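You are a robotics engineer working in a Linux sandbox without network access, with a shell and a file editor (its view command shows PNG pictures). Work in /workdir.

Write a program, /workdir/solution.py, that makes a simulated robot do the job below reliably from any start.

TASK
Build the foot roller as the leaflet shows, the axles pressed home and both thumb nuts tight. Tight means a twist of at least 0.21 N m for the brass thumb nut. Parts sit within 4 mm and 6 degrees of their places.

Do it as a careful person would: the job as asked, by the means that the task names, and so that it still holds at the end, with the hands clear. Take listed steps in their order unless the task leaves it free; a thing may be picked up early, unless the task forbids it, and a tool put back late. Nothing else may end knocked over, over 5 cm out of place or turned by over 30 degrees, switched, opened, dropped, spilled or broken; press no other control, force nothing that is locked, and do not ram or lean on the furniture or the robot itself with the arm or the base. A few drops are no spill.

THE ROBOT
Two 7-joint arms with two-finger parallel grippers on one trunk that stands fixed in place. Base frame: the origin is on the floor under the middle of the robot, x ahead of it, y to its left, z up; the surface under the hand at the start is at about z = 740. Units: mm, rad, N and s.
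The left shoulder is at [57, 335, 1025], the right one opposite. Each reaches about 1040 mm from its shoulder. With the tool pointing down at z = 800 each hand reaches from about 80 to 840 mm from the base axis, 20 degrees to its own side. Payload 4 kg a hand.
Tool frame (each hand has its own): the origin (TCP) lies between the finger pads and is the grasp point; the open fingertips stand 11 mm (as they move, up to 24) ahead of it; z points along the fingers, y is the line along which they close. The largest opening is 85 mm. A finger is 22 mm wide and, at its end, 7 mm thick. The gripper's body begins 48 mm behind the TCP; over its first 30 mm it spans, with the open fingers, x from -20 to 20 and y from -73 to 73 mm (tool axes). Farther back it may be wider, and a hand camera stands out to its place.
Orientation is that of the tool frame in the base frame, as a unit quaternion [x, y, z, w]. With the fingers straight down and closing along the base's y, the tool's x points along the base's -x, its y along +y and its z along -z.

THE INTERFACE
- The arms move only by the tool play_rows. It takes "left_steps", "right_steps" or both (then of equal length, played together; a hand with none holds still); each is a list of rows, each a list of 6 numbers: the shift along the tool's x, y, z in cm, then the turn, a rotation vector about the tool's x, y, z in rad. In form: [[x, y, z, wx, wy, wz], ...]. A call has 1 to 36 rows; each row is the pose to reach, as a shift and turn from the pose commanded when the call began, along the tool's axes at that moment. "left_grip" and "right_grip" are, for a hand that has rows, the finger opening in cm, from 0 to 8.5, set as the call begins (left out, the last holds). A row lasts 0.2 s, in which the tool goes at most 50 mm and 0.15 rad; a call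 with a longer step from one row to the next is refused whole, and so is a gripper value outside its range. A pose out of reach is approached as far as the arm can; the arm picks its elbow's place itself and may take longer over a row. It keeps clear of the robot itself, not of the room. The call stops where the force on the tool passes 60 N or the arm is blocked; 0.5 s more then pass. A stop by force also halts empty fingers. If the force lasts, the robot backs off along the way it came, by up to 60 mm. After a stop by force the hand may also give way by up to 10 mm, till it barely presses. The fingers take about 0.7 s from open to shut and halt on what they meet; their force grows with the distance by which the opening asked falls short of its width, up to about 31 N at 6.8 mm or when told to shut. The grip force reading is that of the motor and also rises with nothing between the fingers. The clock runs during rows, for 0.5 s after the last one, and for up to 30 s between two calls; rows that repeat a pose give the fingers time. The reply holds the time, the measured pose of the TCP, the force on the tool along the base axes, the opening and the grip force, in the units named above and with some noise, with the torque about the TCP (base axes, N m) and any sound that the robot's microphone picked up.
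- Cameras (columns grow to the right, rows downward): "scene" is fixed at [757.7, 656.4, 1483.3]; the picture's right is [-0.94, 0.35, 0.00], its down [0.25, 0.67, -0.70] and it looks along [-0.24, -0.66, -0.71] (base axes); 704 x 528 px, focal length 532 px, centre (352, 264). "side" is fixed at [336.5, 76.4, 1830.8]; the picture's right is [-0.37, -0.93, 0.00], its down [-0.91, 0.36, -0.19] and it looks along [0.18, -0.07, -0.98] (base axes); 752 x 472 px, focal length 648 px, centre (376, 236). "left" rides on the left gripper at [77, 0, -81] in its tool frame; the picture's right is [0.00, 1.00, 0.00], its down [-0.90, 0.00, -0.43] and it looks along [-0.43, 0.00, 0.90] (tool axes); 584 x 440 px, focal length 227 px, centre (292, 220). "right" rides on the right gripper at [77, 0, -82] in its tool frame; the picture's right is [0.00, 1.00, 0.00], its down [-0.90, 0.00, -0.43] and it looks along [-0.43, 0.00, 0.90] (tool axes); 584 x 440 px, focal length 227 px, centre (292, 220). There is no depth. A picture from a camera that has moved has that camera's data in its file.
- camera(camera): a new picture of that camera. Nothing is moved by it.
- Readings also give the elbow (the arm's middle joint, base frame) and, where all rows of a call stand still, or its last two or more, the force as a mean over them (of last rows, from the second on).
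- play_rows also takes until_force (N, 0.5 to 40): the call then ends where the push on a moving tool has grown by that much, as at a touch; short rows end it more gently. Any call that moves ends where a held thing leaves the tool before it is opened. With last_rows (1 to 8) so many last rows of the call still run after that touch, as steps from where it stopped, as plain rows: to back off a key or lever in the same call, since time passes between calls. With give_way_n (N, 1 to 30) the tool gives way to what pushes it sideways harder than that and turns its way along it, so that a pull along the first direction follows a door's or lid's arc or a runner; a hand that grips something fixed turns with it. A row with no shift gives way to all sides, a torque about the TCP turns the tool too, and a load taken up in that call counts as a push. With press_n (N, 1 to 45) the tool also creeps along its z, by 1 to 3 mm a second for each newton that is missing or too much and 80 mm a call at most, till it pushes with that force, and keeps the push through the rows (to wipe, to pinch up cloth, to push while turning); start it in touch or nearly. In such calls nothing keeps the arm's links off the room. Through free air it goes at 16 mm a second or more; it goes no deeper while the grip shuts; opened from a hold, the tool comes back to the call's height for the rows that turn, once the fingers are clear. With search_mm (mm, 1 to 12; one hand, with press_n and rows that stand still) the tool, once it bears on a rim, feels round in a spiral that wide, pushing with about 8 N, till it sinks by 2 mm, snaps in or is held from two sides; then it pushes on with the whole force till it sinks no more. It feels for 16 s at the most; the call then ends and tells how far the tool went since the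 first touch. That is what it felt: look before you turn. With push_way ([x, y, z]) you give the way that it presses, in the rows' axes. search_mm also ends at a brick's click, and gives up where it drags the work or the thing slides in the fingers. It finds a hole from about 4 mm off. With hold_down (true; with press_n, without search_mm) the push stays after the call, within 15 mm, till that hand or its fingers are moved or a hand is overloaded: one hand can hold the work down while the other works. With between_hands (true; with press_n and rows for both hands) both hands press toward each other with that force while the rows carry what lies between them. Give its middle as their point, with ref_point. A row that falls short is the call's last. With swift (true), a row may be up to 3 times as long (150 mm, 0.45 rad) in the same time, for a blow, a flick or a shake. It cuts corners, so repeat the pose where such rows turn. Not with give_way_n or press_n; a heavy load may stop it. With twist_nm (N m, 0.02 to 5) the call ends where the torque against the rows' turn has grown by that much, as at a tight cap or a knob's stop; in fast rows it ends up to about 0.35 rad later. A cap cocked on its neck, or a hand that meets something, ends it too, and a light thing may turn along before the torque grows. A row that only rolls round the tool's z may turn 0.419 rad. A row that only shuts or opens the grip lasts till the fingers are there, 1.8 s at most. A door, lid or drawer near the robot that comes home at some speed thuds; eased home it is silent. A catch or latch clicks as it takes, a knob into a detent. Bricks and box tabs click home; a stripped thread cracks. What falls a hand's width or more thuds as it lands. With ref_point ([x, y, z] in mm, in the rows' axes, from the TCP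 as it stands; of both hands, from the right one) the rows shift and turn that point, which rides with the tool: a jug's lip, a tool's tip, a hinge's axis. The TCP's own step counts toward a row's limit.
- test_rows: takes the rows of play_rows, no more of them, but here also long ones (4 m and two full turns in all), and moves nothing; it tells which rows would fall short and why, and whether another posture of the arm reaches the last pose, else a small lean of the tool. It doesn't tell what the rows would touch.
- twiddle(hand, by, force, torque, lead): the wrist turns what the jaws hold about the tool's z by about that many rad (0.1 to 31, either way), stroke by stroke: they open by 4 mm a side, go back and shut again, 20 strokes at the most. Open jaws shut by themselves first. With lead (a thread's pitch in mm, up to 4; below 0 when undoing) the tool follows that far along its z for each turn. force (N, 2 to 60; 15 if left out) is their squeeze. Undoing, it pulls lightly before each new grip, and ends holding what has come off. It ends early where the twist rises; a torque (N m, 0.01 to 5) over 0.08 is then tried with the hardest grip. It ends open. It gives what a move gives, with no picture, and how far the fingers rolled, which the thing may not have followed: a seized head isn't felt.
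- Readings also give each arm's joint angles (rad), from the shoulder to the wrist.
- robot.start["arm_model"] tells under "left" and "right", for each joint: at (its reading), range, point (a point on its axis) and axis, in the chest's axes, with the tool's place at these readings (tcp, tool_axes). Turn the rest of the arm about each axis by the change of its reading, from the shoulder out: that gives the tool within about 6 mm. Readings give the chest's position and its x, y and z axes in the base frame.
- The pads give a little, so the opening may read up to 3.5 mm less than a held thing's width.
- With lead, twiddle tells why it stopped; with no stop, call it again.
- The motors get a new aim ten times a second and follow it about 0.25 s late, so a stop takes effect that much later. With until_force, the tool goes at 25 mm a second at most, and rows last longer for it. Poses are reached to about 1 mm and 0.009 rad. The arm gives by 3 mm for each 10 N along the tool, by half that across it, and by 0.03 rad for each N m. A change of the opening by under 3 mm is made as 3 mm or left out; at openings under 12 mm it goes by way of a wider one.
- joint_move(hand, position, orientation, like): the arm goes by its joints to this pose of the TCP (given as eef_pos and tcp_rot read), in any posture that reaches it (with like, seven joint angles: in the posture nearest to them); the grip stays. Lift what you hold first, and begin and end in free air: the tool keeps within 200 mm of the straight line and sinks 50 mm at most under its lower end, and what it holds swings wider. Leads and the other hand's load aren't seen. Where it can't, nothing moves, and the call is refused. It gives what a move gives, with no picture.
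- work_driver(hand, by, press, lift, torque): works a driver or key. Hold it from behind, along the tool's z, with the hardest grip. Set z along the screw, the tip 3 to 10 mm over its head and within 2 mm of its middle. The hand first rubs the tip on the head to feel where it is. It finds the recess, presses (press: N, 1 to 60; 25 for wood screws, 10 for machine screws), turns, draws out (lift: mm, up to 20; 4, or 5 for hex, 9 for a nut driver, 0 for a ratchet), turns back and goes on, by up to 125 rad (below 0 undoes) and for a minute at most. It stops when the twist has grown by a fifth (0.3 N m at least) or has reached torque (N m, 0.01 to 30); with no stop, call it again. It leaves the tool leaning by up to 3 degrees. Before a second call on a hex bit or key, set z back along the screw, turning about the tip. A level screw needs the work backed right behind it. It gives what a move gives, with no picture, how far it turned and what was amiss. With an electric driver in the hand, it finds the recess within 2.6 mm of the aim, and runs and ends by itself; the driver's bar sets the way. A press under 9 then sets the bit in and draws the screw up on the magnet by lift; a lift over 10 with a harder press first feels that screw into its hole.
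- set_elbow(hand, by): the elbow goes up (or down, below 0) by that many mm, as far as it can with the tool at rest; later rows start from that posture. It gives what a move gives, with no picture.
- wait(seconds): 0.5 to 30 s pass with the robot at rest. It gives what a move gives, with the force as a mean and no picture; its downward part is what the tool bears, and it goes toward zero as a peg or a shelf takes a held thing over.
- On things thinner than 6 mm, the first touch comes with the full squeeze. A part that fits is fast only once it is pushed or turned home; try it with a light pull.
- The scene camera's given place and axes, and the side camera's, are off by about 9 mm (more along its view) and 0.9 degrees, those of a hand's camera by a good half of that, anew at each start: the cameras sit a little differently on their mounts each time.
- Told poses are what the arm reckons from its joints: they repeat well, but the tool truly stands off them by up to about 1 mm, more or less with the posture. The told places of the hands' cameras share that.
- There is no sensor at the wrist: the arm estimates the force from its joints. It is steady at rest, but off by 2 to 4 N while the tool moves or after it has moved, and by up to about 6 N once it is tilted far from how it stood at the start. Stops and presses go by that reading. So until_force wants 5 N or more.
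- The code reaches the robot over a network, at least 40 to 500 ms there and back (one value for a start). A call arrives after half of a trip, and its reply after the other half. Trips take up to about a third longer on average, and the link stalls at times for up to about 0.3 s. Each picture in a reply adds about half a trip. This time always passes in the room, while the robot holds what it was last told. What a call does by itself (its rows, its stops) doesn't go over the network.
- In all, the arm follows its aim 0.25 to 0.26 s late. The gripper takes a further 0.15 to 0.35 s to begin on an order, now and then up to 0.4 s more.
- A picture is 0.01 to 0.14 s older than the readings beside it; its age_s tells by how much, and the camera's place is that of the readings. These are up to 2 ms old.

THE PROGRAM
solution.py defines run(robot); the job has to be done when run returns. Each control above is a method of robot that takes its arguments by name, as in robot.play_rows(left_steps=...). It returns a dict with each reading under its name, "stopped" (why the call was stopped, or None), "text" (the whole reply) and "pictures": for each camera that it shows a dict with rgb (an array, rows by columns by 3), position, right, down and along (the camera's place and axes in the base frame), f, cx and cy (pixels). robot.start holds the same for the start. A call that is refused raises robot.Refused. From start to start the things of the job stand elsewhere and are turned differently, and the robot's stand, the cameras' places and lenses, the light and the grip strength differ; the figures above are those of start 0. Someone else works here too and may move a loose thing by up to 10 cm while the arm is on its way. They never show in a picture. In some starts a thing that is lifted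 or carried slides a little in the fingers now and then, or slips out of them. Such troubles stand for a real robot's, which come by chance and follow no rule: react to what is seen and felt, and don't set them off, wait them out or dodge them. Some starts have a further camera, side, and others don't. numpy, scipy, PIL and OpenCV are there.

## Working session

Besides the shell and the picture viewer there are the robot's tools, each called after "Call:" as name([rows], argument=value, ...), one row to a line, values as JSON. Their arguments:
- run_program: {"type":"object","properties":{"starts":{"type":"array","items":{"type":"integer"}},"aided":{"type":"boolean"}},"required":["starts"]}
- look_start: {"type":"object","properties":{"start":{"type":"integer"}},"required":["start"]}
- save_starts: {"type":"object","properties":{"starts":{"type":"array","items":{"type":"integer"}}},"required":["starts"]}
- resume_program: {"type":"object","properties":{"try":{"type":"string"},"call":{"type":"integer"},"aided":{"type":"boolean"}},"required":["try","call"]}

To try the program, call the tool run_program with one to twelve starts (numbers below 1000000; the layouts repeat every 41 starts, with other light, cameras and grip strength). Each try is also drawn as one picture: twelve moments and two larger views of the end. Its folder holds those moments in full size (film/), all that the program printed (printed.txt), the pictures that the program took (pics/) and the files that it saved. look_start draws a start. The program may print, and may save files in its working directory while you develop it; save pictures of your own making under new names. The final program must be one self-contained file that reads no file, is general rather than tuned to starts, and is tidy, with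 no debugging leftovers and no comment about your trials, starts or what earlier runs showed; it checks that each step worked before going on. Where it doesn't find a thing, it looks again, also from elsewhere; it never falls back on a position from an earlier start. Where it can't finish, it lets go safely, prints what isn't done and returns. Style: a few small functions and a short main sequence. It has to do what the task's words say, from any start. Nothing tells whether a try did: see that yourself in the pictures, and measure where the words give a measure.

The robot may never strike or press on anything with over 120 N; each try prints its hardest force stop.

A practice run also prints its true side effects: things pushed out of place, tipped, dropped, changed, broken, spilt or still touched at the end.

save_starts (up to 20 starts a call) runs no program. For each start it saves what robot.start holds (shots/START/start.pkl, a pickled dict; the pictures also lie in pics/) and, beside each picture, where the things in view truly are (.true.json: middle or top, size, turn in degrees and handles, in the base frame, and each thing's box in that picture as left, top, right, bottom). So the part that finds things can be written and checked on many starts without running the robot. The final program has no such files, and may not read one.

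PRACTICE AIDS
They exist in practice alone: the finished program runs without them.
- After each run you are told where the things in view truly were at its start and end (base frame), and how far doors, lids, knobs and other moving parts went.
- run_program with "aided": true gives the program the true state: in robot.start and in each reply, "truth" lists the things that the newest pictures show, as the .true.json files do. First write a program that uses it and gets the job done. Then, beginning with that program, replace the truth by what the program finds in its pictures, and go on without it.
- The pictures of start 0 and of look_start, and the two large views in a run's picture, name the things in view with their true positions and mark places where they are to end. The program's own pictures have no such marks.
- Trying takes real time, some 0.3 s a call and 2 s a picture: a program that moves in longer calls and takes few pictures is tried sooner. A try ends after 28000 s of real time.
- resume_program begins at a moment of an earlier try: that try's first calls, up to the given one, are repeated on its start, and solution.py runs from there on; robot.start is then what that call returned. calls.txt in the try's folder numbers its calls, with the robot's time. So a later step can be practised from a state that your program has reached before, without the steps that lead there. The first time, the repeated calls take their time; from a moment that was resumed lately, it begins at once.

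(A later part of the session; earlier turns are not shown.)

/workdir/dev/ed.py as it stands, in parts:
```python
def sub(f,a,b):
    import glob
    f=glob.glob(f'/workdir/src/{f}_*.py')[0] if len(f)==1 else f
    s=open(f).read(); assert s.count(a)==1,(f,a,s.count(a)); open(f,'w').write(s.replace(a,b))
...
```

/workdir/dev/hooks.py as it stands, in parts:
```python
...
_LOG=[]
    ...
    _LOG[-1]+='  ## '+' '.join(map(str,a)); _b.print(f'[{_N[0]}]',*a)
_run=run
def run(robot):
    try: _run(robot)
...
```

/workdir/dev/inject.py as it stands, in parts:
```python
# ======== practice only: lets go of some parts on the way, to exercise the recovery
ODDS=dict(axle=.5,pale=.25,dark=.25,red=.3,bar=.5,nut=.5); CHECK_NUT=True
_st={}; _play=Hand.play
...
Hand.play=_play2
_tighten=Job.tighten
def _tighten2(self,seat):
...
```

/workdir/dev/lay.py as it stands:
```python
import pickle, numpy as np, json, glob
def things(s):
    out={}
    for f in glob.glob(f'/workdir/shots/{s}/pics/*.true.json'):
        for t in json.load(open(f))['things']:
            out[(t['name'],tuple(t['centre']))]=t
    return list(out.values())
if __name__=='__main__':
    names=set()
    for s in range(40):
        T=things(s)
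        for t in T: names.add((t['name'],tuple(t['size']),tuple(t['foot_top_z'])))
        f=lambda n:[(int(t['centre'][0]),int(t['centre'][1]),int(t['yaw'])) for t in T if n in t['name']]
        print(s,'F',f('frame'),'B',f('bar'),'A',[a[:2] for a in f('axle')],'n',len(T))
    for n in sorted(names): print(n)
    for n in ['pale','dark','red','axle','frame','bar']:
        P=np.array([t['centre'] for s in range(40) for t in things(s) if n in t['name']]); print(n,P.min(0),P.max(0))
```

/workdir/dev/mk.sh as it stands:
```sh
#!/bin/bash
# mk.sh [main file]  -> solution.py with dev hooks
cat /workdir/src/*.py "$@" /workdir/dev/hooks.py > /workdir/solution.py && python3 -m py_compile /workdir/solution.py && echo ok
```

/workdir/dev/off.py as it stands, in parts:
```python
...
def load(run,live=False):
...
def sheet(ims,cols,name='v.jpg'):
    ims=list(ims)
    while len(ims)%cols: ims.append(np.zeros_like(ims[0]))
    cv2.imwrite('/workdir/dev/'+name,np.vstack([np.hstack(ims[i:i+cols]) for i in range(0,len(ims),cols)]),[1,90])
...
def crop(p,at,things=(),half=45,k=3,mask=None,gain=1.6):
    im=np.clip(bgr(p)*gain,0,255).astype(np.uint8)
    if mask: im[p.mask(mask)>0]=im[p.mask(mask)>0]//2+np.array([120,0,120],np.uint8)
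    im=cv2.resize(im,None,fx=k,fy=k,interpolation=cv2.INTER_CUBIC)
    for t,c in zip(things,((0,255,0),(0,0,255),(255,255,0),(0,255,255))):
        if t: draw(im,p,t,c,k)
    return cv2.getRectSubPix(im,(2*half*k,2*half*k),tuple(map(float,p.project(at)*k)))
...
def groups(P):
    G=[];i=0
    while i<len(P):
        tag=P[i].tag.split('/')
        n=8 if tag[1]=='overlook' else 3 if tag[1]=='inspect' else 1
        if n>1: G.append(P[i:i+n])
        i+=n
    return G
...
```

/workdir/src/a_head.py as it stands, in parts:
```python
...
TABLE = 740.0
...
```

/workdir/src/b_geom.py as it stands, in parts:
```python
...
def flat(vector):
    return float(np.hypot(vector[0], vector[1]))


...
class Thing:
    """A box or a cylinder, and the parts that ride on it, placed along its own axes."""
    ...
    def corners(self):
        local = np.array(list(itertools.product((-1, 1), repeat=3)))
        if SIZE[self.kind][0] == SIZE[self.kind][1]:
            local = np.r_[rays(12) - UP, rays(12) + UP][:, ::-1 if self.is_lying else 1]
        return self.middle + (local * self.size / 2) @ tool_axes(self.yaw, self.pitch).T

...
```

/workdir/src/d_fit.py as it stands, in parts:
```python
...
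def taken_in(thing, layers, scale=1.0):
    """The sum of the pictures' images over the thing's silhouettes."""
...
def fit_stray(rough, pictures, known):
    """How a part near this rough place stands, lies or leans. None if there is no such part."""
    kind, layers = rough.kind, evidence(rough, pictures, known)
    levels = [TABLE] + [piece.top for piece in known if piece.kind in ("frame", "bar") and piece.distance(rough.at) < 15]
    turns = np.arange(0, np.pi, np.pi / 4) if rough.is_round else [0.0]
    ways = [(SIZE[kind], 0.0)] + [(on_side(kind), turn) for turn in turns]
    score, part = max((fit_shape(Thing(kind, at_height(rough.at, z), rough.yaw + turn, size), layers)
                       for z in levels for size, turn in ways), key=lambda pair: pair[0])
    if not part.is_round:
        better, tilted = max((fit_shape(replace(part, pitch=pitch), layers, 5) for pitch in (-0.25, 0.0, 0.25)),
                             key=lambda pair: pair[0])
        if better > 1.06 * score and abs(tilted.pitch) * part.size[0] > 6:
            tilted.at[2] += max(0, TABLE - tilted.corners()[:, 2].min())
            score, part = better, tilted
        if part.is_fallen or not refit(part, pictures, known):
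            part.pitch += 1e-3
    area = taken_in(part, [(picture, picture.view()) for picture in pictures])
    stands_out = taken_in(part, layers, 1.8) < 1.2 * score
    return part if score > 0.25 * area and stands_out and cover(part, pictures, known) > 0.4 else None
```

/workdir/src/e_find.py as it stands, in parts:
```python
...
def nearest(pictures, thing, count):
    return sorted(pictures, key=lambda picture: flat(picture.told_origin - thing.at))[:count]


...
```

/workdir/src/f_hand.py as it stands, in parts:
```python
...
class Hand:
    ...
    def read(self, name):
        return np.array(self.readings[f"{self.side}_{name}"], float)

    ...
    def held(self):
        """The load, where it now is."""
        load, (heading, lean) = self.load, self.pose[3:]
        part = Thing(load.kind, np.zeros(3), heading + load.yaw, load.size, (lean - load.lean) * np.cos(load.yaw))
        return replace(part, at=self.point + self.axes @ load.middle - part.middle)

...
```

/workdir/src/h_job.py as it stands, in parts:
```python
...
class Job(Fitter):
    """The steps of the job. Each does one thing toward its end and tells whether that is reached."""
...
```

```bash
cd /workdir && cat dev/ed.py; export OMP_NUM_THREADS=1; python3 - <<'E'
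import sys; sys.path.insert(0,'dev')
from ed import *
sub('d','''        if better > 1.06 * score and abs(tilted.pitch) * part.size[0] > 6:
            tilted.at[2] += max(0, TABLE - tilted.corners()[:, 2].min())
''','''        lowest = tilted.corners()[:, 2].min()
        if better > 1.06 * score and abs(tilted.pitch) * part.size[0] > 6 and abs(lowest - TABLE) < 30:
            tilted.at[2] += max(0, TABLE - lowest)
''')
sub('d','''    stands_out = taken_in(part, layers, 1.8) < 1.2 * score
''','''    stands_out = taken_in(part, layers, 1.8) < 1.2 * score and flat(part.at - rough.at) < 40 + part.size[0] / 4
''')
E
time python3 dev/t24.py 015_start4:21 015_start2:165 015_start8:145 015_start11:110
```

```text
def sub(f,a,b):
    import glob
    f=glob.glob(f'/workdir/src/{f}_*.py')[0] if len(f)==1 else f
    s=open(f).read(); assert s.count(a)==1,(f,a,s.count(a)); open(f,'w').write(s.replace(a,b))
def cut(f,a,b,new):
    import glob
    f=glob.glob(f'/workdir/src/{f}_*.py')[0]; s=open(f).read(); i=s.index(a); open(f,'w').write(s[:i]+new+(s[s.index(b,i):] if b else ''))
start4 21 bar1.00 MISS axle: [426 672 740]->None [588 672 740]->None [ 936 -555  740]->None
start2 165 bar0.44 MISS bar: [ 558 -147  740]c->bar[ 554 -146  748]y38p0.00 take=True TRUE bar[553.0, -146.0, 755.0]t17
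start8 145 bar0.52 MISS bar: [471  36 740]->bar[471  36 748]y69p0.00 take=True TRUE bar[471.0, 37.0, 757.0]t22
start11 110 bar0.48 MISS bar: [ 519 -204  740]->bar[ 514 -205  748]y19p0.00 take=True MISS nut: TRUE bar[515.0, -204.0, 757.0]t176
real	0m40.463s
user	0m39.983s
sys	0m1.311s
```

```bash
cd /workdir && cat dev/pv.py; cat dev/off.py | head -70; ls runs | tail -30
```

```text
"""pv.py RUN x,y,z half idx... : crops round a point"""
import sys; sys.path.insert(0,'/workdir/dev')
from off import *
ims=[]
for spec in sys.argv[2:]:
    run,at,half,idx=spec.split(':'); P,m=load(run,True); at=np.array(eval(at),float); half=int(half)
    for i in eval(idx+','):
        im=cv2.resize(crop(P[i],at,half=half,gain=1.5),(300,300)); cv2.putText(im,f'{run[-2:]}#{i}',(2,14),0,.5,(0,255,255)); ims.append(im)
sheet(ims,int(sys.argv[1]))
"""offline helpers: load the sources and a run's pictures"""
import sys,glob,pickle,json,os,re
sys.path.insert(0,'/workdir/dev')
exec(''.join(open(f).read() for f in sorted(glob.glob('/workdir/src/*.py'))),globals())
from lay import things as truth_of
np.set_printoptions(precision=2,suppress=True,linewidth=200)
def load(run,live=False):
    run=glob.glob(f'/workdir/runs/{run}')[0]
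    rec=pickle.load(open(run+'/rec.pkl','rb'))
    files=[f for f in sorted(glob.glob(run+'/pics/*.png'),key=lambda f:int(os.path.basename(f).split('_')[0])) if not os.path.basename(f).startswith('000') and ('left' in f or 'right' in f)]
    files=files[len(files)-len(rec):]
    mounts={'left':np.zeros(6),'right':np.zeros(6)}; out=[]
    for i,(r,f) in enumerate(zip(rec,files)):
        shot=dict(r['shot'],rgb=cv2.imread(f)[:,:,::-1])
        p=Picture(shot,mounts[r['side']],r['tcp'],r['axes'],r['opening']); p.side=r['side']; p.tag=r['tag']; p.truth=r['truth']; p.index=i; p.rec=r; out.append(p)
        if live: mounts[r['side']][:]=r['mount']
    return out,mounts
def bgr(p): return np.ascontiguousarray(p.rgb[:,:,::-1].astype(np.uint8))
def sheet(ims,cols,name='v.jpg'):
    ims=list(ims)
    while len(ims)%cols: ims.append(np.zeros_like(ims[0]))
    cv2.imwrite('/workdir/dev/'+name,np.vstack([np.hstack(ims[i:i+cols]) for i in range(0,len(ims),cols)]),[1,90])
COL={'table':(120,60,0),'grey':(130,130,130),'paper':(255,255,255),'wood':(90,180,255),'red':(0,0,255),'dark':(140,0,140),'brass':(0,255,0)}
def classes(p):
    o=np.zeros(p.rgb.shape,np.uint8)
    for k,c in COL.items(): o[p.mask(k)>0]=c
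    o[p.open_view<.5]//=3
    return o
def calibrated(s):
    """survey pictures of run 007 with calibrated mounts (cached)"""
    P,m=load(f'007_start{s}'); f=f'/workdir/dev/cal{s}.pkl'
    if not os.path.exists(f):
        B=find_boards(P[:4]+P[10:14],['frame','bar'])
        for side,o in (('left',0),('right',10)):
            b=min(B,key=lambda b:flat(b.at-SHOULDER[side])); c=Thing(b.kind,b.at,b.yaw)
            fit_board(c,P[o:o+10],m[side],reaches=(16,10,6,3,2,2))
        pickle.dump(m,open(f,'wb'))
        P,m=load(f'007_start{s}')
    for k,v in pickle.load(open(f,'rb')).items(): m[k][:]=v
    return P
def ray(p,px):
    og,ax=p.camera(); d=ax@np.r_[(np.array(px,float)-p.middle)/p.focal,1]; return og,d/np.linalg.norm(d)
def meet(*rays):
    A=sum(np.eye(3)-np.outer(d,d) for o,d in rays); return np.linalg.solve(A,sum((np.eye(3)-np.outer(d,d))@o for o,d in rays))
def draw(im,p,t,col=(0,255,0),k=1):
    h=cv2.convexHull(((p.project(t.corners())+.5)*k-.5).astype(np.float32)*16).astype(np.int32); cv2.polylines(im,[h],True,col,1,cv2.LINE_AA,4)
def crop(p,at,things=(),half=45,k=3,mask=None,gain=1.6):
    im=np.clip(bgr(p)*gain,0,255).astype(np.uint8)
    if mask: im[p.mask(mask)>0]=im[p.mask(mask)>0]//2+np.array([120,0,120],np.uint8)
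    im=cv2.resize(im,None,fx=k,fy=k,interpolation=cv2.INTER_CUBIC)
    for t,c in zip(things,((0,255,0),(0,0,255),(255,255,0),(0,255,255))):
        if t: draw(im,p,t,c,k)
    return cv2.getRectSubPix(im,(2*half*k,2*half*k),tuple(map(float,p.project(at)*k)))
NAME={'foot roller frame':'frame','wooden side bar':'bar','pale ribbed roller':'pale','dark knobbed roller':'dark','red fluted roller':'red','brass thumb nut':'nut','steel axle':'axle'}
def groups(P):
    G=[];i=0
    while i<len(P):
        tag=P[i].tag.split('/')
        n=8 if tag[1]=='overlook' else 3 if tag[1]=='inspect' else 1
        if n>1: G.append(P[i:i+n])
        i+=n
    return G
def true_things(g):
    out=[]
    for t in {(t['name'],*np.round(np.array(t['centre'])/6)):t for p in g for t in p.truth}.values():
        k=NAME[t['name']]; c=t['centre']
        th=Thing(k,[*c[:2],TABLE if k=='frame' else c[2]-SIZE[k][2]/2],np.radians(t['yaw']))
        if k=='frame': th.parts=[Thing('post',[s*PITCH,0,0]) for s in(-2,2)]
        if t['tilt']>45: th.size=on_side(k); th.at[2]=c[2]-th.size[2]/2
        th.raw=t
012_start16
012_start2
012_start22
012_start28
012_start34
012_start36
012_start6
012_start9
013_start0
013_start1
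013_start6
014_start0
014_start1
014_start6
015_start10
015_start11
015_start12
015_start13
015_start2
015_start3
015_start4
015_start5
015_start6
015_start7
015_start8
015_start9
016_start6
017_start3
018_start6
019_start6
```

```bash
cd /workdir && export OMP_NUM_THREADS=1; python3 - <<'E'
import sys; sys.path.insert(0,'dev')
from off import *
ims=[]
for run,first,at in (('015_start2',165,(553,-146,755)),('015_start8',145,(471,37,757)),('015_start11',110,(515,-204,757))):
    P,m=load(run,True); G=groups(P); g=next(g for g in G if len(g)==8 and g[0].index>=first)
    at=np.array(at,float)
    for p in nearest(g,Thing('bar',at),3):
        ims.append(cv2.resize(crop(p,at,half=110,gain=1.4),(400,400)))
sheet(ims,3)
E
```

```text
(no output)
```

View /workdir/dev/v.jpg

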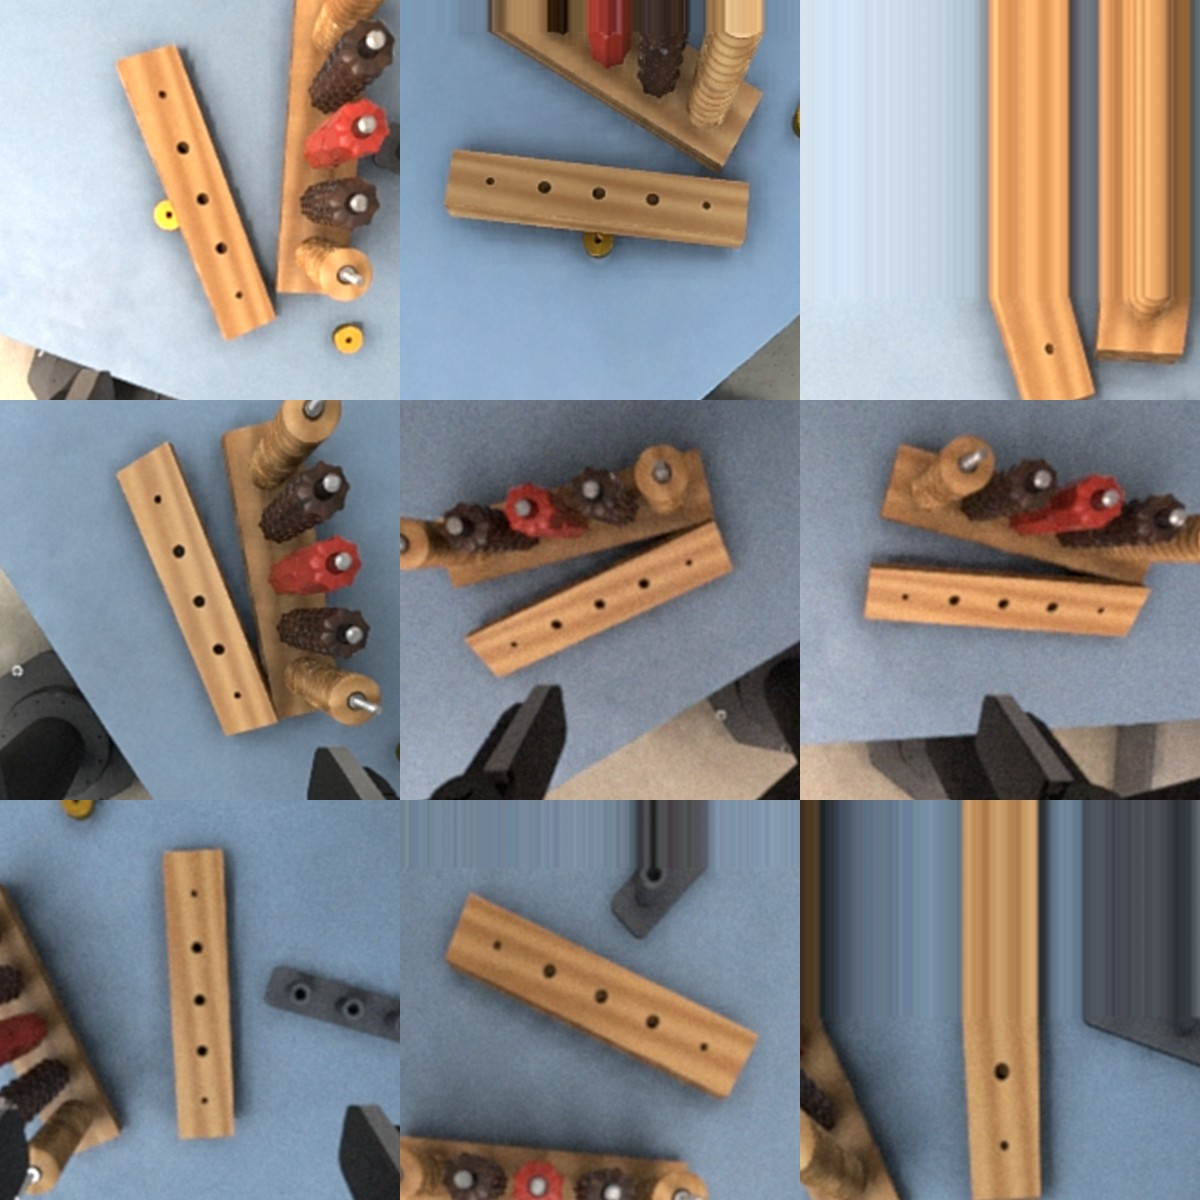

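```bash
cd /workdir && python3 - <<'E'
s=open('dev/inject.py').read()
s=s[:s.index('_tighten=Job.tighten')].replace('; CHECK_NUT=True','')
open('dev/inject.py','w').write(s)
h=open('dev/hooks.py').read()
if '_sl=' not in h:
    h=h.replace("_run=run\n","""_sl=Job.sight_load
def _sl2(self,hand,picture,carried=False):
    z=hand.held.at[2]; v=_sl(self,hand,picture,carried); _LOG[-1]+=f' SL {hand.load.kind} carried={carried} {v:.2f} dz{hand.held.at[2]-z:.1f}'; return v
Job.sight_load=_sl2
_run=run
""")
    open('dev/hooks.py','w').write(h)
E
bash dev/mk.sh
```

```text
ok
```

Call:
run_program(starts=[1,13,28,38], aided=true)

```text
start 1: the program ran to its end; ended at 1302 s after 520 calls; force stops 0; side effects: none; picture: runs/020_start1/film.png
truly, at the start (base frame, mm): foot roller frame middle [749.0, 177.0, 817.0], turned 149.0 degrees; wooden side bar middle [413.0, 155.0, 748.0], turned -76.0 degrees; pale ribbed roller middle [419.0, 432.0, 767.0], turned -159.0 degrees; pale ribbed roller middle [654.0, 471.0, 767.0], turned 91.0 degrees; pale ribbed roller middle [598.0, 315.0, 767.0], turned -28.0 degrees; pale ribbed roller middle [403.0, 584.0, 767.0], turned -70.0 degrees; dark knobbed roller middle [533.0, 178.0, 767.0], turned -178.0 degrees; dark knobbed roller middle [489.0, 254.0, 767.0], turned -38.0 degrees; dark knobbed roller middle [663.0, 391.0, 767.0], turned -122.0 degrees; dark knobbed roller middle [560.0, 462.0, 767.0], turned -176.0 degrees; red fluted roller middle [561.0, -35.0, 758.0], turned 135.0 degrees; red fluted roller middle [541.0, 100.0, 758.0], turned 75.0 degrees; red fluted roller middle [554.0, -123.0, 758.0], turned -176.0 degrees; steel axle middle [702.0, -12.0, 812.0], turned -167.0 degrees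; steel axle middle [713.0, -61.0, 812.0], turned -167.0 degrees; steel axle middle [725.0, -109.0, 812.0], turned -167.0 degrees
truly, at the end (base frame, mm): foot roller frame middle [610.0, 233.0, 817.0], turned 159.0 degrees; wooden side bar middle [610.0, 233.0, 875.0], turned -21.0 degrees; pale ribbed roller middle [698.0, 200.0, 785.0], turned 105.0 degrees; pale ribbed roller middle [522.0, 268.0, 785.0], turned 63.0 degrees; pale ribbed roller middle [523.0, 267.0, 839.0], turned -50.0 degrees; pale ribbed roller middle [697.0, 199.0, 839.0], turned -172.0 degrees; dark knobbed roller middle [567.0, 250.0, 839.0], turned -161.0 degrees; dark knobbed roller middle [566.0, 251.0, 785.0], turned -52.0 degrees; dark knobbed roller middle [654.0, 216.0, 785.0], turned -147.0 degrees; dark knobbed roller middle [654.0, 215.0, 839.0], turned 168.0 degrees; red fluted roller middle [610.0, 234.0, 812.0], turned 155.0 degrees; red fluted roller middle [611.0, 233.0, 847.0], turned 100.0 degrees; red fluted roller middle [610.0, 233.0, 776.0], turned -158.0 degrees; steel axle middle [610.0, 233.0, 813.0], turned -141.0 degrees; steel axle middle [654.0, 216.0, 813.0], turned -155.0 degrees; steel axle middle [566.0, 250.0, 813.0], turned -30.0 degrees
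[89] Trouble: the holder is not where it was.
[517] The foot roller is built.

start 13: the program ran to its end; ended at 1284 s after 458 calls; force stops 0; side effects: none; picture: runs/020_start13/film.png
truly, at the start (base frame, mm): foot roller frame middle [636.0, -141.0, 817.0], turned -90.0 degrees; wooden side bar middle [519.0, -39.0, 748.0], turned -85.0 degrees; pale ribbed roller middle [530.0, 207.0, 767.0], turned 90.0 degrees; pale ribbed roller middle [477.0, 270.0, 767.0], turned -123.0 degrees; pale ribbed roller middle [612.0, 278.0, 767.0], turned -161.0 degrees; pale ribbed roller middle [725.0, 316.0, 767.0], turned 44.0 degrees; dark knobbed roller middle [719.0, -236.0, 767.0], turned 137.0 degrees; dark knobbed roller middle [458.0, 169.0, 767.0], turned 157.0 degrees; dark knobbed roller middle [714.0, 47.0, 767.0], turned -125.0 degrees; dark knobbed roller middle [696.0, 112.0, 767.0], turned -115.0 degrees; red fluted roller middle [487.0, -241.0, 758.0], turned 3.0 degrees; red fluted roller middle [742.0, -320.0, 758.0], turned 162.0 degrees; red fluted roller middle [479.0, -442.0, 758.0], turned 73.0 degrees; steel axle middle [665.0, -346.0, 812.0], turned 173.0 degrees; steel axle middle [659.0, -396.0, 812.0], turned 173.0 degrees; steel axle middle [653.0, -445.0, 812.0], turned 173.0 degrees
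truly, at the end (base frame, mm): foot roller frame middle [638.0, -110.0, 817.0], turned -92.0 degrees; wooden side bar middle [639.0, -110.0, 875.0], turned -92.0 degrees; pale ribbed roller middle [635.0, -204.0, 785.0], turned 85.0 degrees; pale ribbed roller middle [636.0, -205.0, 839.0], turned -127.0 degrees; pale ribbed roller middle [642.0, -15.0, 839.0], turned 156.0 degrees; pale ribbed roller middle [642.0, -15.0, 785.0], turned -16.0 degrees; dark knobbed roller middle [640.0, -63.0, 839.0], turned -165.0 degrees; dark knobbed roller middle [641.0, -62.0, 785.0], turned -167.0 degrees; dark knobbed roller middle [638.0, -157.0, 785.0], turned 135.0 degrees; dark knobbed roller middle [637.0, -157.0, 839.0], turned -57.0 degrees; red fluted roller middle [639.0, -110.0, 776.0], turned 78.0 degrees; red fluted roller middle [639.0, -110.0, 847.0], turned -124.0 degrees; red fluted roller middle [639.0, -110.0, 812.0], turned 163.0 degrees; steel axle middle [637.0, -157.0, 813.0], turned -132.0 degrees; steel axle middle [640.0, -63.0, 813.0], turned -130.0 degrees; steel axle middle [638.0, -110.0, 813.0], turned -160.0 degrees
[456] The foot roller is built.

start 28: the program ran to its end; ended at 1231 s after 522 calls; force stops 0; side effects: none; picture: runs/020_start28/film.png
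truly, at the start (base frame, mm): foot roller frame middle [631.0, -240.0, 817.0], turned 4.0 degrees; wooden side bar middle [350.0, -130.0, 748.0], turned -74.0 degrees; pale ribbed roller middle [554.0, 0.0, 767.0], turned 175.0 degrees; pale ribbed roller middle [562.0, 303.0, 767.0], turned -175.0 degrees; pale ribbed roller middle [697.0, 360.0, 767.0], turned -3.0 degrees; pale ribbed roller middle [533.0, 413.0, 767.0], turned -139.0 degrees; dark knobbed roller middle [545.0, -133.0, 767.0], turned 164.0 degrees; dark knobbed roller middle [454.0, 375.0, 767.0], turned 108.0 degrees; dark knobbed roller middle [453.0, 87.0, 767.0], turned -150.0 degrees; dark knobbed roller middle [395.0, 254.0, 767.0], turned 63.0 degrees; red fluted roller middle [572.0, -78.0, 758.0], turned 158.0 degrees; red fluted roller middle [464.0, -171.0, 758.0], turned -104.0 degrees; red fluted roller middle [440.0, -365.0, 758.0], turned 157.0 degrees; steel axle middle [556.0, -313.0, 812.0], turned 172.0 degrees; steel axle middle [549.0, -362.0, 812.0], turned 172.0 degrees; steel axle middle [542.0, -412.0, 812.0], turned 172.0 degrees
truly, at the end (base frame, mm): foot roller frame middle [534.0, -252.0, 817.0], turned 1.0 degrees; wooden side bar middle [534.0, -252.0, 875.0], turned -179.0 degrees; pale ribbed roller middle [440.0, -254.0, 785.0], turned 158.0 degrees; pale ribbed roller middle [628.0, -250.0, 785.0], turned 147.0 degrees; pale ribbed roller middle [440.0, -255.0, 839.0], turned -38.0 degrees; pale ribbed roller middle [628.0, -251.0, 839.0], turned 125.0 degrees; dark knobbed roller middle [487.0, -253.0, 785.0], turned 157.0 degrees; dark knobbed roller middle [580.0, -251.0, 785.0], turned 49.0 degrees; dark knobbed roller middle [487.0, -253.0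, 839.0], turned 170.0 degrees; dark knobbed roller middle [580.0, -251.0, 839.0], turned 6.0 degrees; red fluted roller middle [534.0, -253.0, 847.0], turned 136.0 degrees; red fluted roller middle [534.0, -251.0, 812.0], turned -118.0 degrees; red fluted roller middle [534.0, -253.0, 776.0], turned 167.0 degrees; steel axle middle [581.0, -251.0, 813.0], turned -156.0 degrees; steel axle middle [534.0, -252.0, 813.0], turned -179.0 degrees; steel axle middle [487.0, -253.0, 813.0], turned -172.0 degrees
[371] Trouble: the nut does not show on its seat.
[520] The foot roller is built.

start 38: the program ran to its end; ended at 1141 s after 485 calls; force stops 0; side effects: none; picture: runs/020_start38/film.png
truly, at the start (base frame, mm): foot roller frame middle [489.0, -5.0, 817.0], turned -91.0 degrees; wooden side bar middle [400.0, -38.0, 748.0], turned -84.0 degrees; pale ribbed roller middle [626.0, 52.0, 767.0], turned 65.0 degrees; pale ribbed roller middle [376.0, 240.0, 767.0], turned -136.0 degrees; pale ribbed roller middle [610.0, 164.0, 767.0], turned -98.0 degrees; pale ribbed roller middle [336.0, 415.0, 767.0], turned -110.0 degrees; dark knobbed roller middle [437.0, 306.0, 767.0], turned 56.0 degrees; dark knobbed roller middle [324.0, 72.0, 767.0], turned -161.0 degrees; dark knobbed roller middle [578.0, 249.0, 767.0], turned -56.0 degrees; dark knobbed roller middle [580.0, -137.0, 767.0], turned -88.0 degrees; red fluted roller middle [364.0, -384.0, 758.0], turned 103.0 degrees; red fluted roller middle [342.0, -294.0, 758.0], turned -84.0 degrees; red fluted roller middle [415.0, -291.0, 758.0], turned 28.0 degrees; steel axle middle [594.0, -282.0, 812.0], turned -176.0 degrees; steel axle middle [598.0, -332.0, 812.0],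 turned -176.0 degrees; steel axle middle [601.0, -382.0, 812.0], turned -176.0 degrees
truly, at the end (base frame, mm): foot roller frame middle [496.0, -5.0, 817.0], turned -97.0 degrees; wooden side bar middle [496.0, -5.0, 875.0], turned -97.0 degrees; pale ribbed roller middle [485.0, -99.0, 785.0], turned 76.0 degrees; pale ribbed roller middle [507.0, 90.0, 785.0], turned 179.0 degrees; pale ribbed roller middle [485.0, -99.0, 839.0], turned -131.0 degrees; pale ribbed roller middle [508.0, 89.0, 839.0], turned -176.0 degrees; dark knobbed roller middle [502.0, 42.0, 785.0], turned -21.0 degrees; dark knobbed roller middle [490.0, -51.0, 785.0], turned 155.0 degrees; dark knobbed roller middle [491.0, -52.0, 839.0], turned -122.0 degrees; dark knobbed roller middle [501.0, 42.0, 839.0], turned -129.0 degrees; red fluted roller middle [497.0, -4.0, 847.0], turned 172.0 degrees; red fluted roller middle [497.0, -5.0, 776.0], turned -19.0 degrees; red fluted roller middle [497.0, -4.0, 812.0], turned 98.0 degrees; steel axle middle [501.0, 42.0, 813.0], turned -132.0 degrees; steel axle middle [491.0, -51.0, 813.0], turned -134.0 degrees; steel axle middle [496.0, -5.0, 813.0], turned -138.0 degrees
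[370] Trouble: the nut does not show on its seat.
[438] Trouble: the nut does not show on its seat.
[483] The foot roller is built.
```

```bash
cd /workdir; for s in 1 13 28 38; do echo == $s; grep -h "turn_nut" runs/020_start$s/log.txt | sed -e 's/ h[-0-9.]* l[-0-9.]*//' | cut -c1-330; grep -h "SL nut\|SL bar" runs/020_start$s/log.txt | tr '\n' ';'; echo; done; cat dev/lg.py
```

```text
== 1
449 t853.7 l turn_nut/tighten {'by': 9.42477796076938, 'lead': np.float64(1.0)} p[699.9, 199.9, 913.1] F[-1.7, -0.6, -0.8] T[0.3, -0.35, -0.22] o41.7 g0.1 {'fingers rolled': 9.425, 'strokes': 5}
456 t930.2 l turn_nut/tighten {'by': 31, 'lead': np.float64(1.0), 'torque': 0.45} p[698.3, 200.1, 911.4] F[0.2, -0.2, -0.2] T[0.17, -0.13, 0.02] o42.3 g0.1 {'fingers rolled': 15.533, 'strokes': 6}
457 t990.1 l turn_nut/tighten {'by': 31, 'lead': np.float64(1.0), 'torque': 0.45} p[698.2, 199.4, 909.9] F[-0.6, -0.5, -1.4] T[0.38, -0.18, -0.08] o40.9 g0.1 {'fingers rolled': 12.566, 'strokes': 5}
458 t1012.2 l turn_nut/tighten {'by': 31, 'lead': np.float64(1.0), 'torque': 0.45} p[697.9, 199.2, 910.2] F[0.1, -0.3, -0.5] T[0.4, -0.09, -0.07] o40.9 g0.1 {'stopped': 'the twist at the wrist rose to the torque asked for', 'fingers rolled': 0.017, 'strokes': 2}
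503 t1123.3 l turn_nut/tighten {'by': 9.42477796076938, 'lead': np.float64(1.0)} p[519.3, 263.7, 914.0] F[-1.2, 0.2, 0.1] T[0.27, -0.38, 0.13] o40.9 g0.1 {'fingers rolled': 9.425, 'strokes': 4}
510 t1195.8 l turn_nut/tighten {'by': 31, 'lead': np.float64(1.0), 'torque': 0.45} p[521.4, 263.3, 913.4] F[-0.9, -0.9, -0.5] T[0.42, -0.13, -0.15] o40.9 g0.0 {'fingers rolled': 13.09, 'strokes': 5}
511 t1255.3 l turn_nut/tighten {'by': 31, 'lead': np.float64(1.0), 'torque': 0.45} p[521.8, 264.8, 912.1] F[-0.9, -0.7, -0.8] T[0.47, -0.26, 0.01] o40.9 g0.1 {'fingers rolled': 12.566, 'strokes': 5}
512 t1283.4 l turn_nut/tighten {'by': 31, 'lead': np.float64(1.0), 'torque': 0.45} p[521.3, 266.7, 911.6] F[-1.6, -1.1, -1.0] T[0.41, -0.4, -0.17] o40.9 g0.0 {'stopped': 'the twist at the wrist rose to the torque asked for', 'fingers rolled': 2.862, 'strokes': 3}
402 look #112 SL bar carried=False 0.20 dz0.0;405 look #113 SL bar carried=True 0.60 dz0.0;418 look #116 SL nut carried=False 0.30 dz0.0;431 look #119 SL nut carried=False 0.00 dz0.0;434 look #120 SL nut carried=True 0.00 dz0.4;440 look #121 SL nut carried=False 0.30 dz0.0;471 look #126 SL nut carried=False 0.30 dz0.0;485 look #129 SL nut carried=False 0.67 dz0.0;488 look #130 SL nut carried=True 0.00 dz-0.4;494 look #131 SL nut carried=False 0.30 dz0.0;
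== 13
386 t805.1 r turn_nut/tighten {'by': 9.42477796076938, 'lead': np.float64(1.0)} p[638.2, -203.9, 914.2] F[-1.4, -0.7, 1.0] T[-0.05, -0.09, -0.12] o40.9 g0.1 {'fingers rolled': 9.425, 'strokes': 4}
393 t878.5 r turn_nut/tighten {'by': 31, 'lead': np.float64(1.0), 'torque': 0.45} p[637.7, -203.6, 913.0] F[-1.5, -0.4, 0.4] T[-0.06, -0.13, -0.28] o40.9 g0.1 {'fingers rolled': 12.566, 'strokes': 5}
394 t938.4 r turn_nut/tighten {'by': 31, 'lead': np.float64(1.0), 'torque': 0.45} p[638.6, -204.3, 912.1] F[0.1, -1.1, -0.3] T[-0.03, 0.07, -0.09] o40.9 g0.0 {'fingers rolled': 12.566, 'strokes': 5}
395 t975.2 r turn_nut/tighten {'by': 31, 'lead': np.float64(1.0), 'torque': 0.45} p[638.3, -204.3, 912.3] F[-0.1, -1.6, -0.5] T[0.21, 0.2, -0.2] o40.9 g0.0 {'stopped': 'the twist at the wrist rose to the torque asked for', 'fingers rolled': 3.351, 'strokes': 4}
442 t1109.1 l turn_nut/tighten {'by': 9.42477796076938, 'lead': np.float64(1.0)} p[639.2, -16.8, 913.8] F[0.2, -0.6, 0.9] T[0.2, -0.07, -0.09] o40.9 g0.1 {'fingers rolled': 9.425, 'strokes': 5}
449 t1186.2 l turn_nut/tighten {'by': 31, 'lead': np.float64(1.0), 'torque': 0.45} p[639.9, -15.2, 912.2] F[-0.8, 1.2, 0.4] T[-0.07, -0.06, -0.09] o40.9 g0.1 {'fingers rolled': 15.359, 'strokes': 6}
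450 t1246.5 l turn_nut/tighten {'by': 31, 'lead': np.float64(1.0), 'torque': 0.45} p[640.7, -15.4, 910.1] F[0.4, 1.2, 2.1] T[-0.22, 0.11, -0.09] o40.9 g0.1 {'fingers rolled': 12.566, 'strokes': 5}
451 t1268.9 l turn_nut/tighten {'by': 31, 'lead': np.float64(1.0), 'torque': 0.45} p[641.4, -15.4, 909.9] F[0.0, 0.3, 1.7] T[0.03, 0.04, -0.02] o40.9 g0.1 {'stopped': 'the twist at the wrist rose to the torque asked for', 'fingers rolled': 0.367, 'strokes': 2}
352 look #93 SL bar carried=False 0.33 dz-0.0;355 look #94 SL bar carried=True 0.48 dz0.0;368 look #97 SL nut carried=False 0.42 dz0.0;371 look #98 SL nut carried=True 0.00 dz0.8;377 look #99 SL nut carried=False 0.95 dz0.0;409 look #104 SL nut carried=False 0.42 dz0.0;422 look #107 SL nut carried=False 0.30 dz0.0;425 look #108 SL nut carried=True 0.00 dz0.8;431 look #109 SL nut carried=False 0.30 dz0.0;
== 28
433 t695.9 r turn_nut/tighten {'by': 9.42477796076938, 'lead': np.float64(1.0)} p[385.9, -263.4, 913.4] F[-3.0, -1.2, 0.5] T[0.17, -0.51, -0.05] o41.2 g0.2 {'fingers rolled': 9.425, 'strokes': 4}
441 t771.3 r turn_nut/tighten {'by': 31, 'lead': np.float64(1.0), 'torque': 0.45} p[385.9, -262.2, 911.6] F[-1.3, 0.1, 1.2] T[0.05, -0.14, 0.04] o41.2 g0.0 {'fingers rolled': 13.614, 'strokes': 5}
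442 t831.3 r turn_nut/tighten {'by': 31, 'lead': np.float64(1.0), 'torque': 0.45} p[386.0, -259.8, 911.3] F[-1.0, -1.8, -1.8] T[0.33, -0.12, 0.18] o41.2 g0.0 {'fingers rolled': 12.566, 'strokes': 5}
443 t861.0 r turn_nut/tighten {'by': 31, 'lead': np.float64(1.0), 'torque': 0.45} p[386.6, -259.2, 911.6] F[-0.8, 1.1, 0.4] T[-0.28, -0.03, 0.0] o41.2 g0.0 {'stopped': 'it turns too hard, or the strokes slip, at about 0.41 N m', 'fingers rolled': 2.443, 'strokes': 3}
505 t979.8 r turn_nut/tighten {'by': 9.42477796076938, 'lead': np.float64(1.0)} p[627.9, -242.4, 913.9] F[-0.6, 0.4, -0.2] T[-0.06, -0.04, 0.09] o41.2 g0.1 {'fingers rolled': 9.425, 'strokes': 4}
512 t1050.6 r turn_nut/tighten {'by': 31, 'lead': np.float64(1.0), 'torque': 0.45} p[628.2, -243.2, 912.1] F[-1.0, 0.3, -0.5] T[-0.01, -0.03, 0.07] o41.2 g0.1 {'fingers rolled': 12.566, 'strokes': 5}
513 t1110.4 r turn_nut/tighten {'by': 31, 'lead': np.float64(1.0), 'torque': 0.45} p[627.3, -244.7, 911.4] F[-1.7, 0.5, 0.4] T[-0.09, -0.17, 0.03] o41.2 g0.1 {'fingers rolled': 12.566, 'strokes': 5}
514 t1186.2 r turn_nut/tighten {'by': 31, 'lead': np.float64(1.0), 'torque': 0.45} p[628.7, -247.3, 912.5] F[-1.5, -1.0, 0.6] T[0.28, -0.16, 0.07] o41.2 g0.1 {'fingers rolled': 12.479, 'strokes': 6}
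515 t1219.8 r turn_nut/tighten {'by': 31, 'lead': np.float64(1.0), 'torque': 0.45} p[626.7, -246.3, 913.3] F[-1.5, 0.5, 0.7] T[-0.16, 0.0, -0.1] o42.4 g0.0 {'stopped': 'the twist at the wrist rose to the torque asked for', 'fingers rolled': 1.571, 'strokes': 4}
342 look #88 SL bar carried=False 0.57 dz-0.0;345 look #89 SL bar carried=True 0.45 dz0.0;358 look #92 SL nut carried=False 0.30 dz0.0;361 look #93 SL nut carried=True 0.00 dz0.4;367 look #94 SL nut carried=False 0.90 dz0.0;488 look #128 SL nut carried=False 0.60 dz0.0;491 look #129 SL nut carried=True 0.00 dz0.4;496 look #130 SL nut carried=False 0.42 dz0.0;
== 38
403 t657.5 r turn_nut/tighten {'by': 9.42477796076938, 'lead': np.float64(1.0)} p[496.3, -99.3, 913.7] F[-2.3, -0.8, -0.9] T[0.18, -0.23, -0.17] o40.9 g0.1 {'fingers rolled': 9.425, 'strokes': 4}
410 t727.8 r turn_nut/tighten {'by': 31, 'lead': np.float64(1.0), 'torque': 0.45} p[495.3, -99.7, 911.5] F[-2.0, -0.6, 0.3] T[0.11, -0.14, -0.06] o40.9 g0.2 {'fingers rolled': 12.566, 'strokes': 5}
411 t787.6 r turn_nut/tighten {'by': 31, 'lead': np.float64(1.0), 'torque': 0.45} p[495.2, -100.1, 909.7] F[-1.0, -0.8, -0.7] T[0.22, -0.06, -0.05] o40.9 g0.1 {'fingers rolled': 12.566, 'strokes': 5}
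412 t840.2 r turn_nut/tighten {'by': 31, 'lead': np.float64(1.0), 'torque': 0.45} p[490.8, -100.9, 909.2] F[-2.2, 0.4, 0.0] T[0.0, -0.37, -0.07] o40.3 g0.0 {'stopped': 'the twist at the wrist rose to the torque asked for', 'fingers rolled': 6.51, 'strokes': 5}
470 t960.8 l turn_nut/tighten {'by': 9.42477796076938, 'lead': np.float64(1.0)} p[502.0, 88.6, 912.6] F[-1.1, 0.9, -1.4] T[-0.19, -0.12, 0.05] o40.9 g0.1 {'fingers rolled': 9.425, 'strokes': 4}
477 t1043.9 l turn_nut/tighten {'by': 31, 'lead': np.float64(1.0), 'torque': 0.45} p[503.1, 89.1, 911.1] F[-1.0, 1.6, -1.6] T[-0.24, -0.18, -0.01] o40.9 g0.0 {'fingers rolled': 16.057, 'strokes': 6}
478 t1128.6 l turn_nut/tighten {'by': 31, 'lead': np.float64(1.0), 'torque': 0.45} p[506.5, 88.7, 910.8] F[-0.3, 0.5, -1.0] T[-0.04, -0.05, -0.02] o40.9 g0.1 {'stopped': 'the twist at the wrist rose to the torque asked for', 'fingers rolled': 12.025, 'strokes': 8}
54 look #18 SL bar carried=False 0.07 dz0.0;339 look #88 SL bar carried=False 0.15 dz-0.0;342 look #89 SL bar carried=True 0.22 dz0.0;357 look #92 SL nut carried=False 0.67 dz0.0;360 look #93 SL nut carried=True 0.00 dz-0.8;366 look #94 SL nut carried=False 0.42 dz0.0;425 look #110 SL nut carried=False 0.67 dz0.0;428 look #111 SL nut carried=True 0.00 dz-0.4;434 look #112 SL nut carried=False 0.90 dz0.0;
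import sys,re,glob
def short(l):
    l=re.sub(r", 'stopped in row[^:]*: \"[^\"]*\"","",l); l=re.sub(r"the commanded pose now[^\"']*('s line, as far along as the tool got)?","",l)
    l=l.replace('_play2/','').replace('np.float64','').replace('go/travel/','g/').replace('the force on the tool changed by as much as was asked','FORCE').replace('/fit_parts','').replace('/advance','').replace('glide/','').replace(' {}','').replace('/_run_code','')
    return re.sub(r" T\[[^\]]*\]","",l)[:int(sys.argv[4]) if len(sys.argv)>4 else 230]
L=open(glob.glob(f'/workdir/runs/{sys.argv[1]}')[0]+'/log.txt').read().split('\n')
for l in L[int(sys.argv[2])-1:int(sys.argv[3])]: print(short(l))
```

View /workdir/runs/020_start38/film.png

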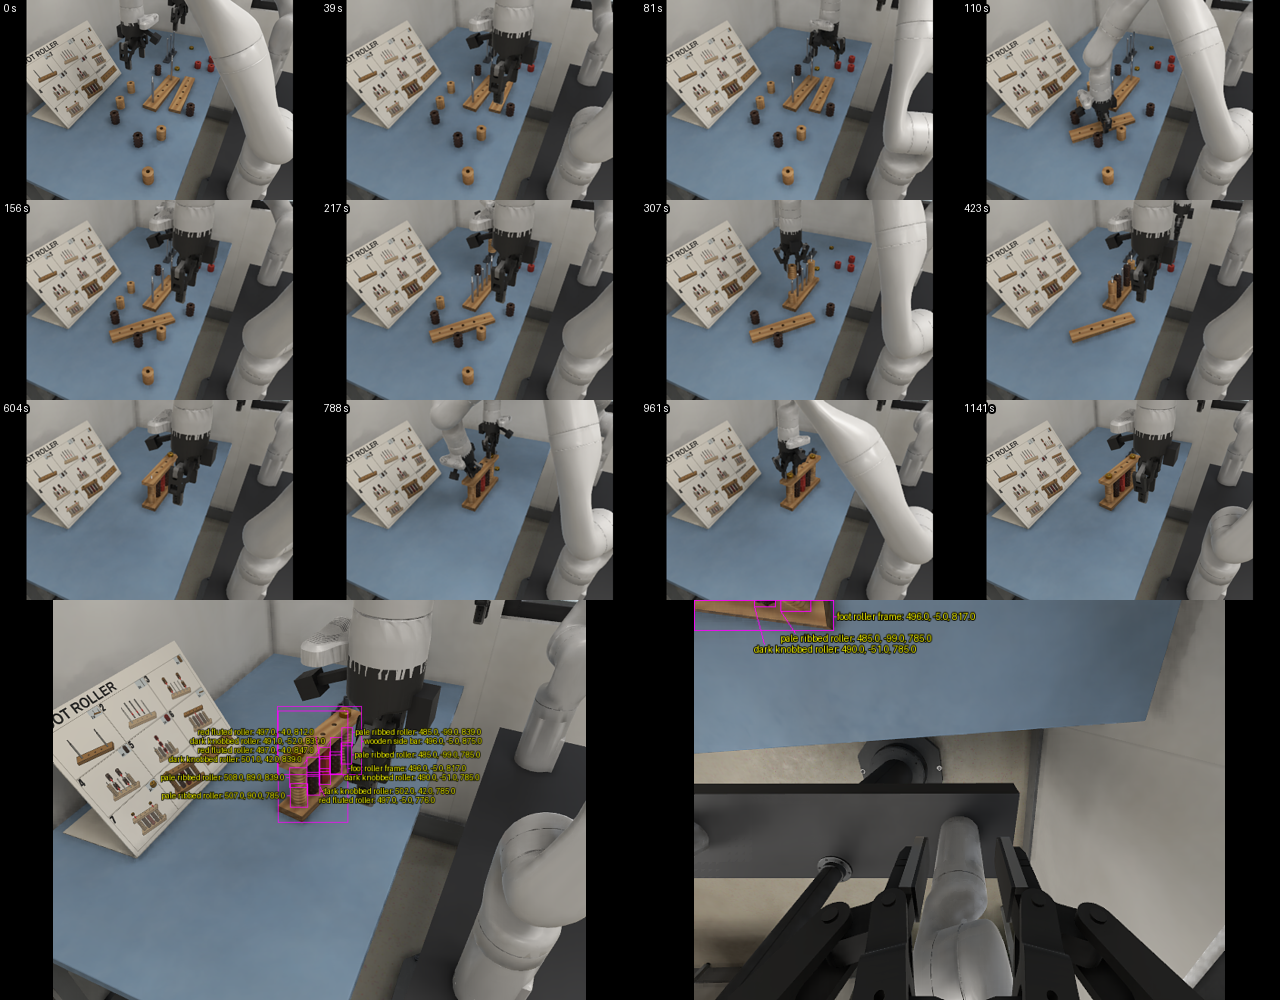

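```bash
cd /workdir && for s in 1 13 28 38; do ls -l --time-style=full-iso runs/020_start$s/pics | awk '{print substr($7,1,8), $9}' | grep png | sed -n '1p;5p;40p;80p;$p' | tr '\n' ' '; ls -l --time-style=full-iso runs/020_start$s | awk '{print substr($7,1,8), $9}' | tr '\n' ' '; echo; done; tail -5 runs/020_start13/calls.txt; for s in 2 3 13; do ls -l --time-style=full-iso runs/015_start$s | awk '{print substr($7,1,8), $9}' | tr '\n' ' '; echo; done; nproc; uptime
```

```text
00:00:00 000_left.png 00:00:00 011_left.png 00:00:00 164_left.png 00:00:00 323_left.png 00:00:00 555_left.png   00:00:00 calls.txt 05:09:02 film 00:00:00 film.png 05:08:27 log.txt 04:50:44 pics 05:08:17 printed.txt 05:08:27 rec.pkl 04:03:08 solution.py 
00:00:00 000_left.png 00:00:00 009_left.png 00:00:00 177_left.png 00:00:00 339_right.png 00:00:00 492_left.png   00:00:00 calls.txt 05:05:34 film 00:00:00 film.png 05:05:00 log.txt 04:48:11 pics 05:04:53 printed.txt 05:05:00 rec.pkl 04:03:06 solution.py 
00:00:00 000_left.png 00:00:00 010_left.png 00:00:00 177_right.png 00:00:00 341_right.png 00:00:00 555_right.png   00:00:00 calls.txt 05:17:16 film 00:00:00 film.png 05:16:39 log.txt 04:48:18 pics 05:16:34 printed.txt 05:16:39 rec.pkl 04:03:08 solution.py 
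00:00:00 000_left.png 00:00:00 009_left.png 00:00:00 177_left.png 00:00:00 336_right.png 00:00:00 518_left.png   00:00:00 calls.txt 05:08:24 film 00:00:00 film.png 05:07:47 log.txt 04:48:56 pics 05:07:42 printed.txt 05:07:47 rec.pkl 04:03:06 solution.py 
454 1273.0 s play_rows
455 1274.2 s play_rows
456 1278.4 s play_rows
457 1279.8 s play_rows
458 1284.2 s play_rows
  00:00:00 calls.txt 22:41:44 film 00:00:00 film.png 22:41:09 log.txt 22:41:05 pics 22:41:06 printed.txt 22:41:09 rec.pkl 22:11:21 solution.py 
  00:00:00 calls.txt 22:54:29 film 00:00:00 film.png 22:53:54 log.txt 22:43:20 pics 22:53:48 printed.txt 22:53:54 rec.pkl 22:11:47 solution.py 
  00:00:00 calls.txt 22:51:46 film 00:00:00 film.png 22:51:17 log.txt 22:51:11 pics 22:51:12 printed.txt 22:51:17 rec.pkl 22:10:58 solution.py 
2
 05:17:49 up  8:31,  0 users,  load average: 0.00, 0.00, 0.00
```

```bash
cd /workdir && cat dev/t21.py; export OMP_NUM_THREADS=1; python3 dev/lg.py 020_start38 358 371 200;  python3 dev/lg.py 020_start1 84 90 200
```

```text
import sys; sys.path.insert(0,'/workdir/dev')
from off import *
ims=[]
for run in ['014_start0','014_start1','015_start12','015_start13','015_start3','015_start6','015_start7']:
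    P,m=load(run,True)
    for p in P:
        if p.tag.startswith('mount') and 36<p.opening<43 and p.tcp[2]>950:
            bar=[t for t in p.truth if 'bar' in t['name']][0]
            b=Thing('bar',[*bar['centre'][:2],BAR_FOOT],np.radians(bar['yaw'])); ok=refit(b,[p],[])
            s=min((-2,2),key=lambda s:flat(b.place(s*PITCH)-p.tcp)); place=Thing('nut',at_height(b.place(s*PITCH),NUT_FOOT))
            sh=around(6); mid=at_height(place.at,place.top-.5)+sh; shade=np.log(p.rgb[...,0]+15)
            score=sum(np.sign(off)*p.sample(shade,mid[:,None]+(3.1+off)*rays(24)).mean(1) for off in(-1.8,-.6,.6,1.8))/2
            face=p.sample(p.mask('brass'),mid[score.argmax()]+7.1*rays(16)).mean()
            print(run,p.index,ok,round(score.max(),2),(p.axes.T@sh[score.argmax()])[:2],round(face,2),round(cover(place,[p],[]),2))
            ims.append(crop(p,place.middle,[place],half=30,k=3,gain=1.1))
sheet(ims,7)
358 t547.4 r rise/g/mount p[520.4, -484.3, 828.6] h-0.313 l0.002 F[-1.9, -1.9, -0.4] o27.7 g34.0
359 t551.1 r g/mount p[491.8, -98.8, 940.8] h0.503 l-0.004 F[-2.2, 0.2, -0.2] o27.7 g33.3
360 look #93 SL nut carried=True 0.00 dz-0.8
361 t552.2 r mount p[491.0, -98.0, 939.5] h0.495 l0.004 F[-1.6, -1.2, -0.6] o27.7 g33.5
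362 t554.3 r feel/<genexpr>/lower_onto/mount {'until_force': 8} p[491.3, -97.5, 927.2] h0.503 l-0.006 F[0.0, -0.3, 0.1] o27.7 g33.3
363 t556.1 r feel/<genexpr>/lower_onto/mount {'until_force': 8} p[491.2, -97.4, 920.9] h0.503 l0.006 F[-3.5, -0.6, 3.2] o27.7 g33.6
364 t573.1 r feel_round/lower_onto/mount {'press_n': 8, 'push_way': [-0.006305870693685738, 0.00044356885107675343, 0.9999800194211227], 'search_mm': 5} p[496.7, -99.2, 915.1] h0.509 l0.007 F[-3.0, 5.
365 t574.3 r feel/lower_onto/mount {'until_force': 8} p[496.7, -99.5, 915.1] h0.499 l0.002 F[-1.0, 4.4, 6.2] o27.7 g33.8
366 look #94 SL nut carried=False 0.42 dz0.0
367 t575.8 r grip/let_go/mount {'right_grip': 3.97} p[496.7, -99.5, 915.1] h0.499 l0.001 F[-1.0, -0.1, -0.3] o39.6 g0.1
368 t577.3 r rise/mount p[496.0, -102.6, 950.5] h0.491 l-0.007 F[-1.1, -0.1, 1.6] o39.6 g0.0
369 t578.1 r rise/mount p[496.1, -99.7, 957.6] h0.505 l0.000 F[-1.4, -0.6, 0.4] o39.6 g0.1
370 look #95  ## Trouble: the nut does not show on its seat.
371 t579.1 r rise/g/look_from p[496.5, -99.9, 963.2] h0.503 l-0.001 F[-1.2, -1.4, -0.3] o39.6 g0.0
84 t171.7 l feel/mount {'until_force': 40} p[786.6, 154.9, 872.5] h-0.510 l0.462 F[-5.6, 0.4, 18.3] o9.5 g36.2 {'heard': 'snap'}
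85 t173.6 l grip/let_go/mount {'left_grip': 2.15} p[787.3, 155.5, 872.5] h-0.510 l0.462 F[0.3, -1.4, -0.4] o21.6 g0.1
86 t175.2 l rise/g/pick p[786.6, 156.6, 913.2] h-0.509 l0.446 F[-0.7, -1.7, -1.0] o21.6 g0.1
87 t176.4 l rise/g/pick p[786.7, 154.2, 930.7] h-0.508 l0.462 F[0.3, -1.2, 0.9] o21.6 g0.0
88 t179.0 l g/pick {'left_grip': (2.4)} p[716.7, -104.7, 935.3] h-0.590 l0.752 F[-0.6, -0.6, 1.1] o24.4 g0.0
89 look #22  ## Trouble: the holder is not where it was.
90 t180.8 l rise/g/look_from p[716.9, -104.1, 939.0] h-0.588 l0.752 F[-0.6, -0.2, 0.8] o24.4 g0.0
```

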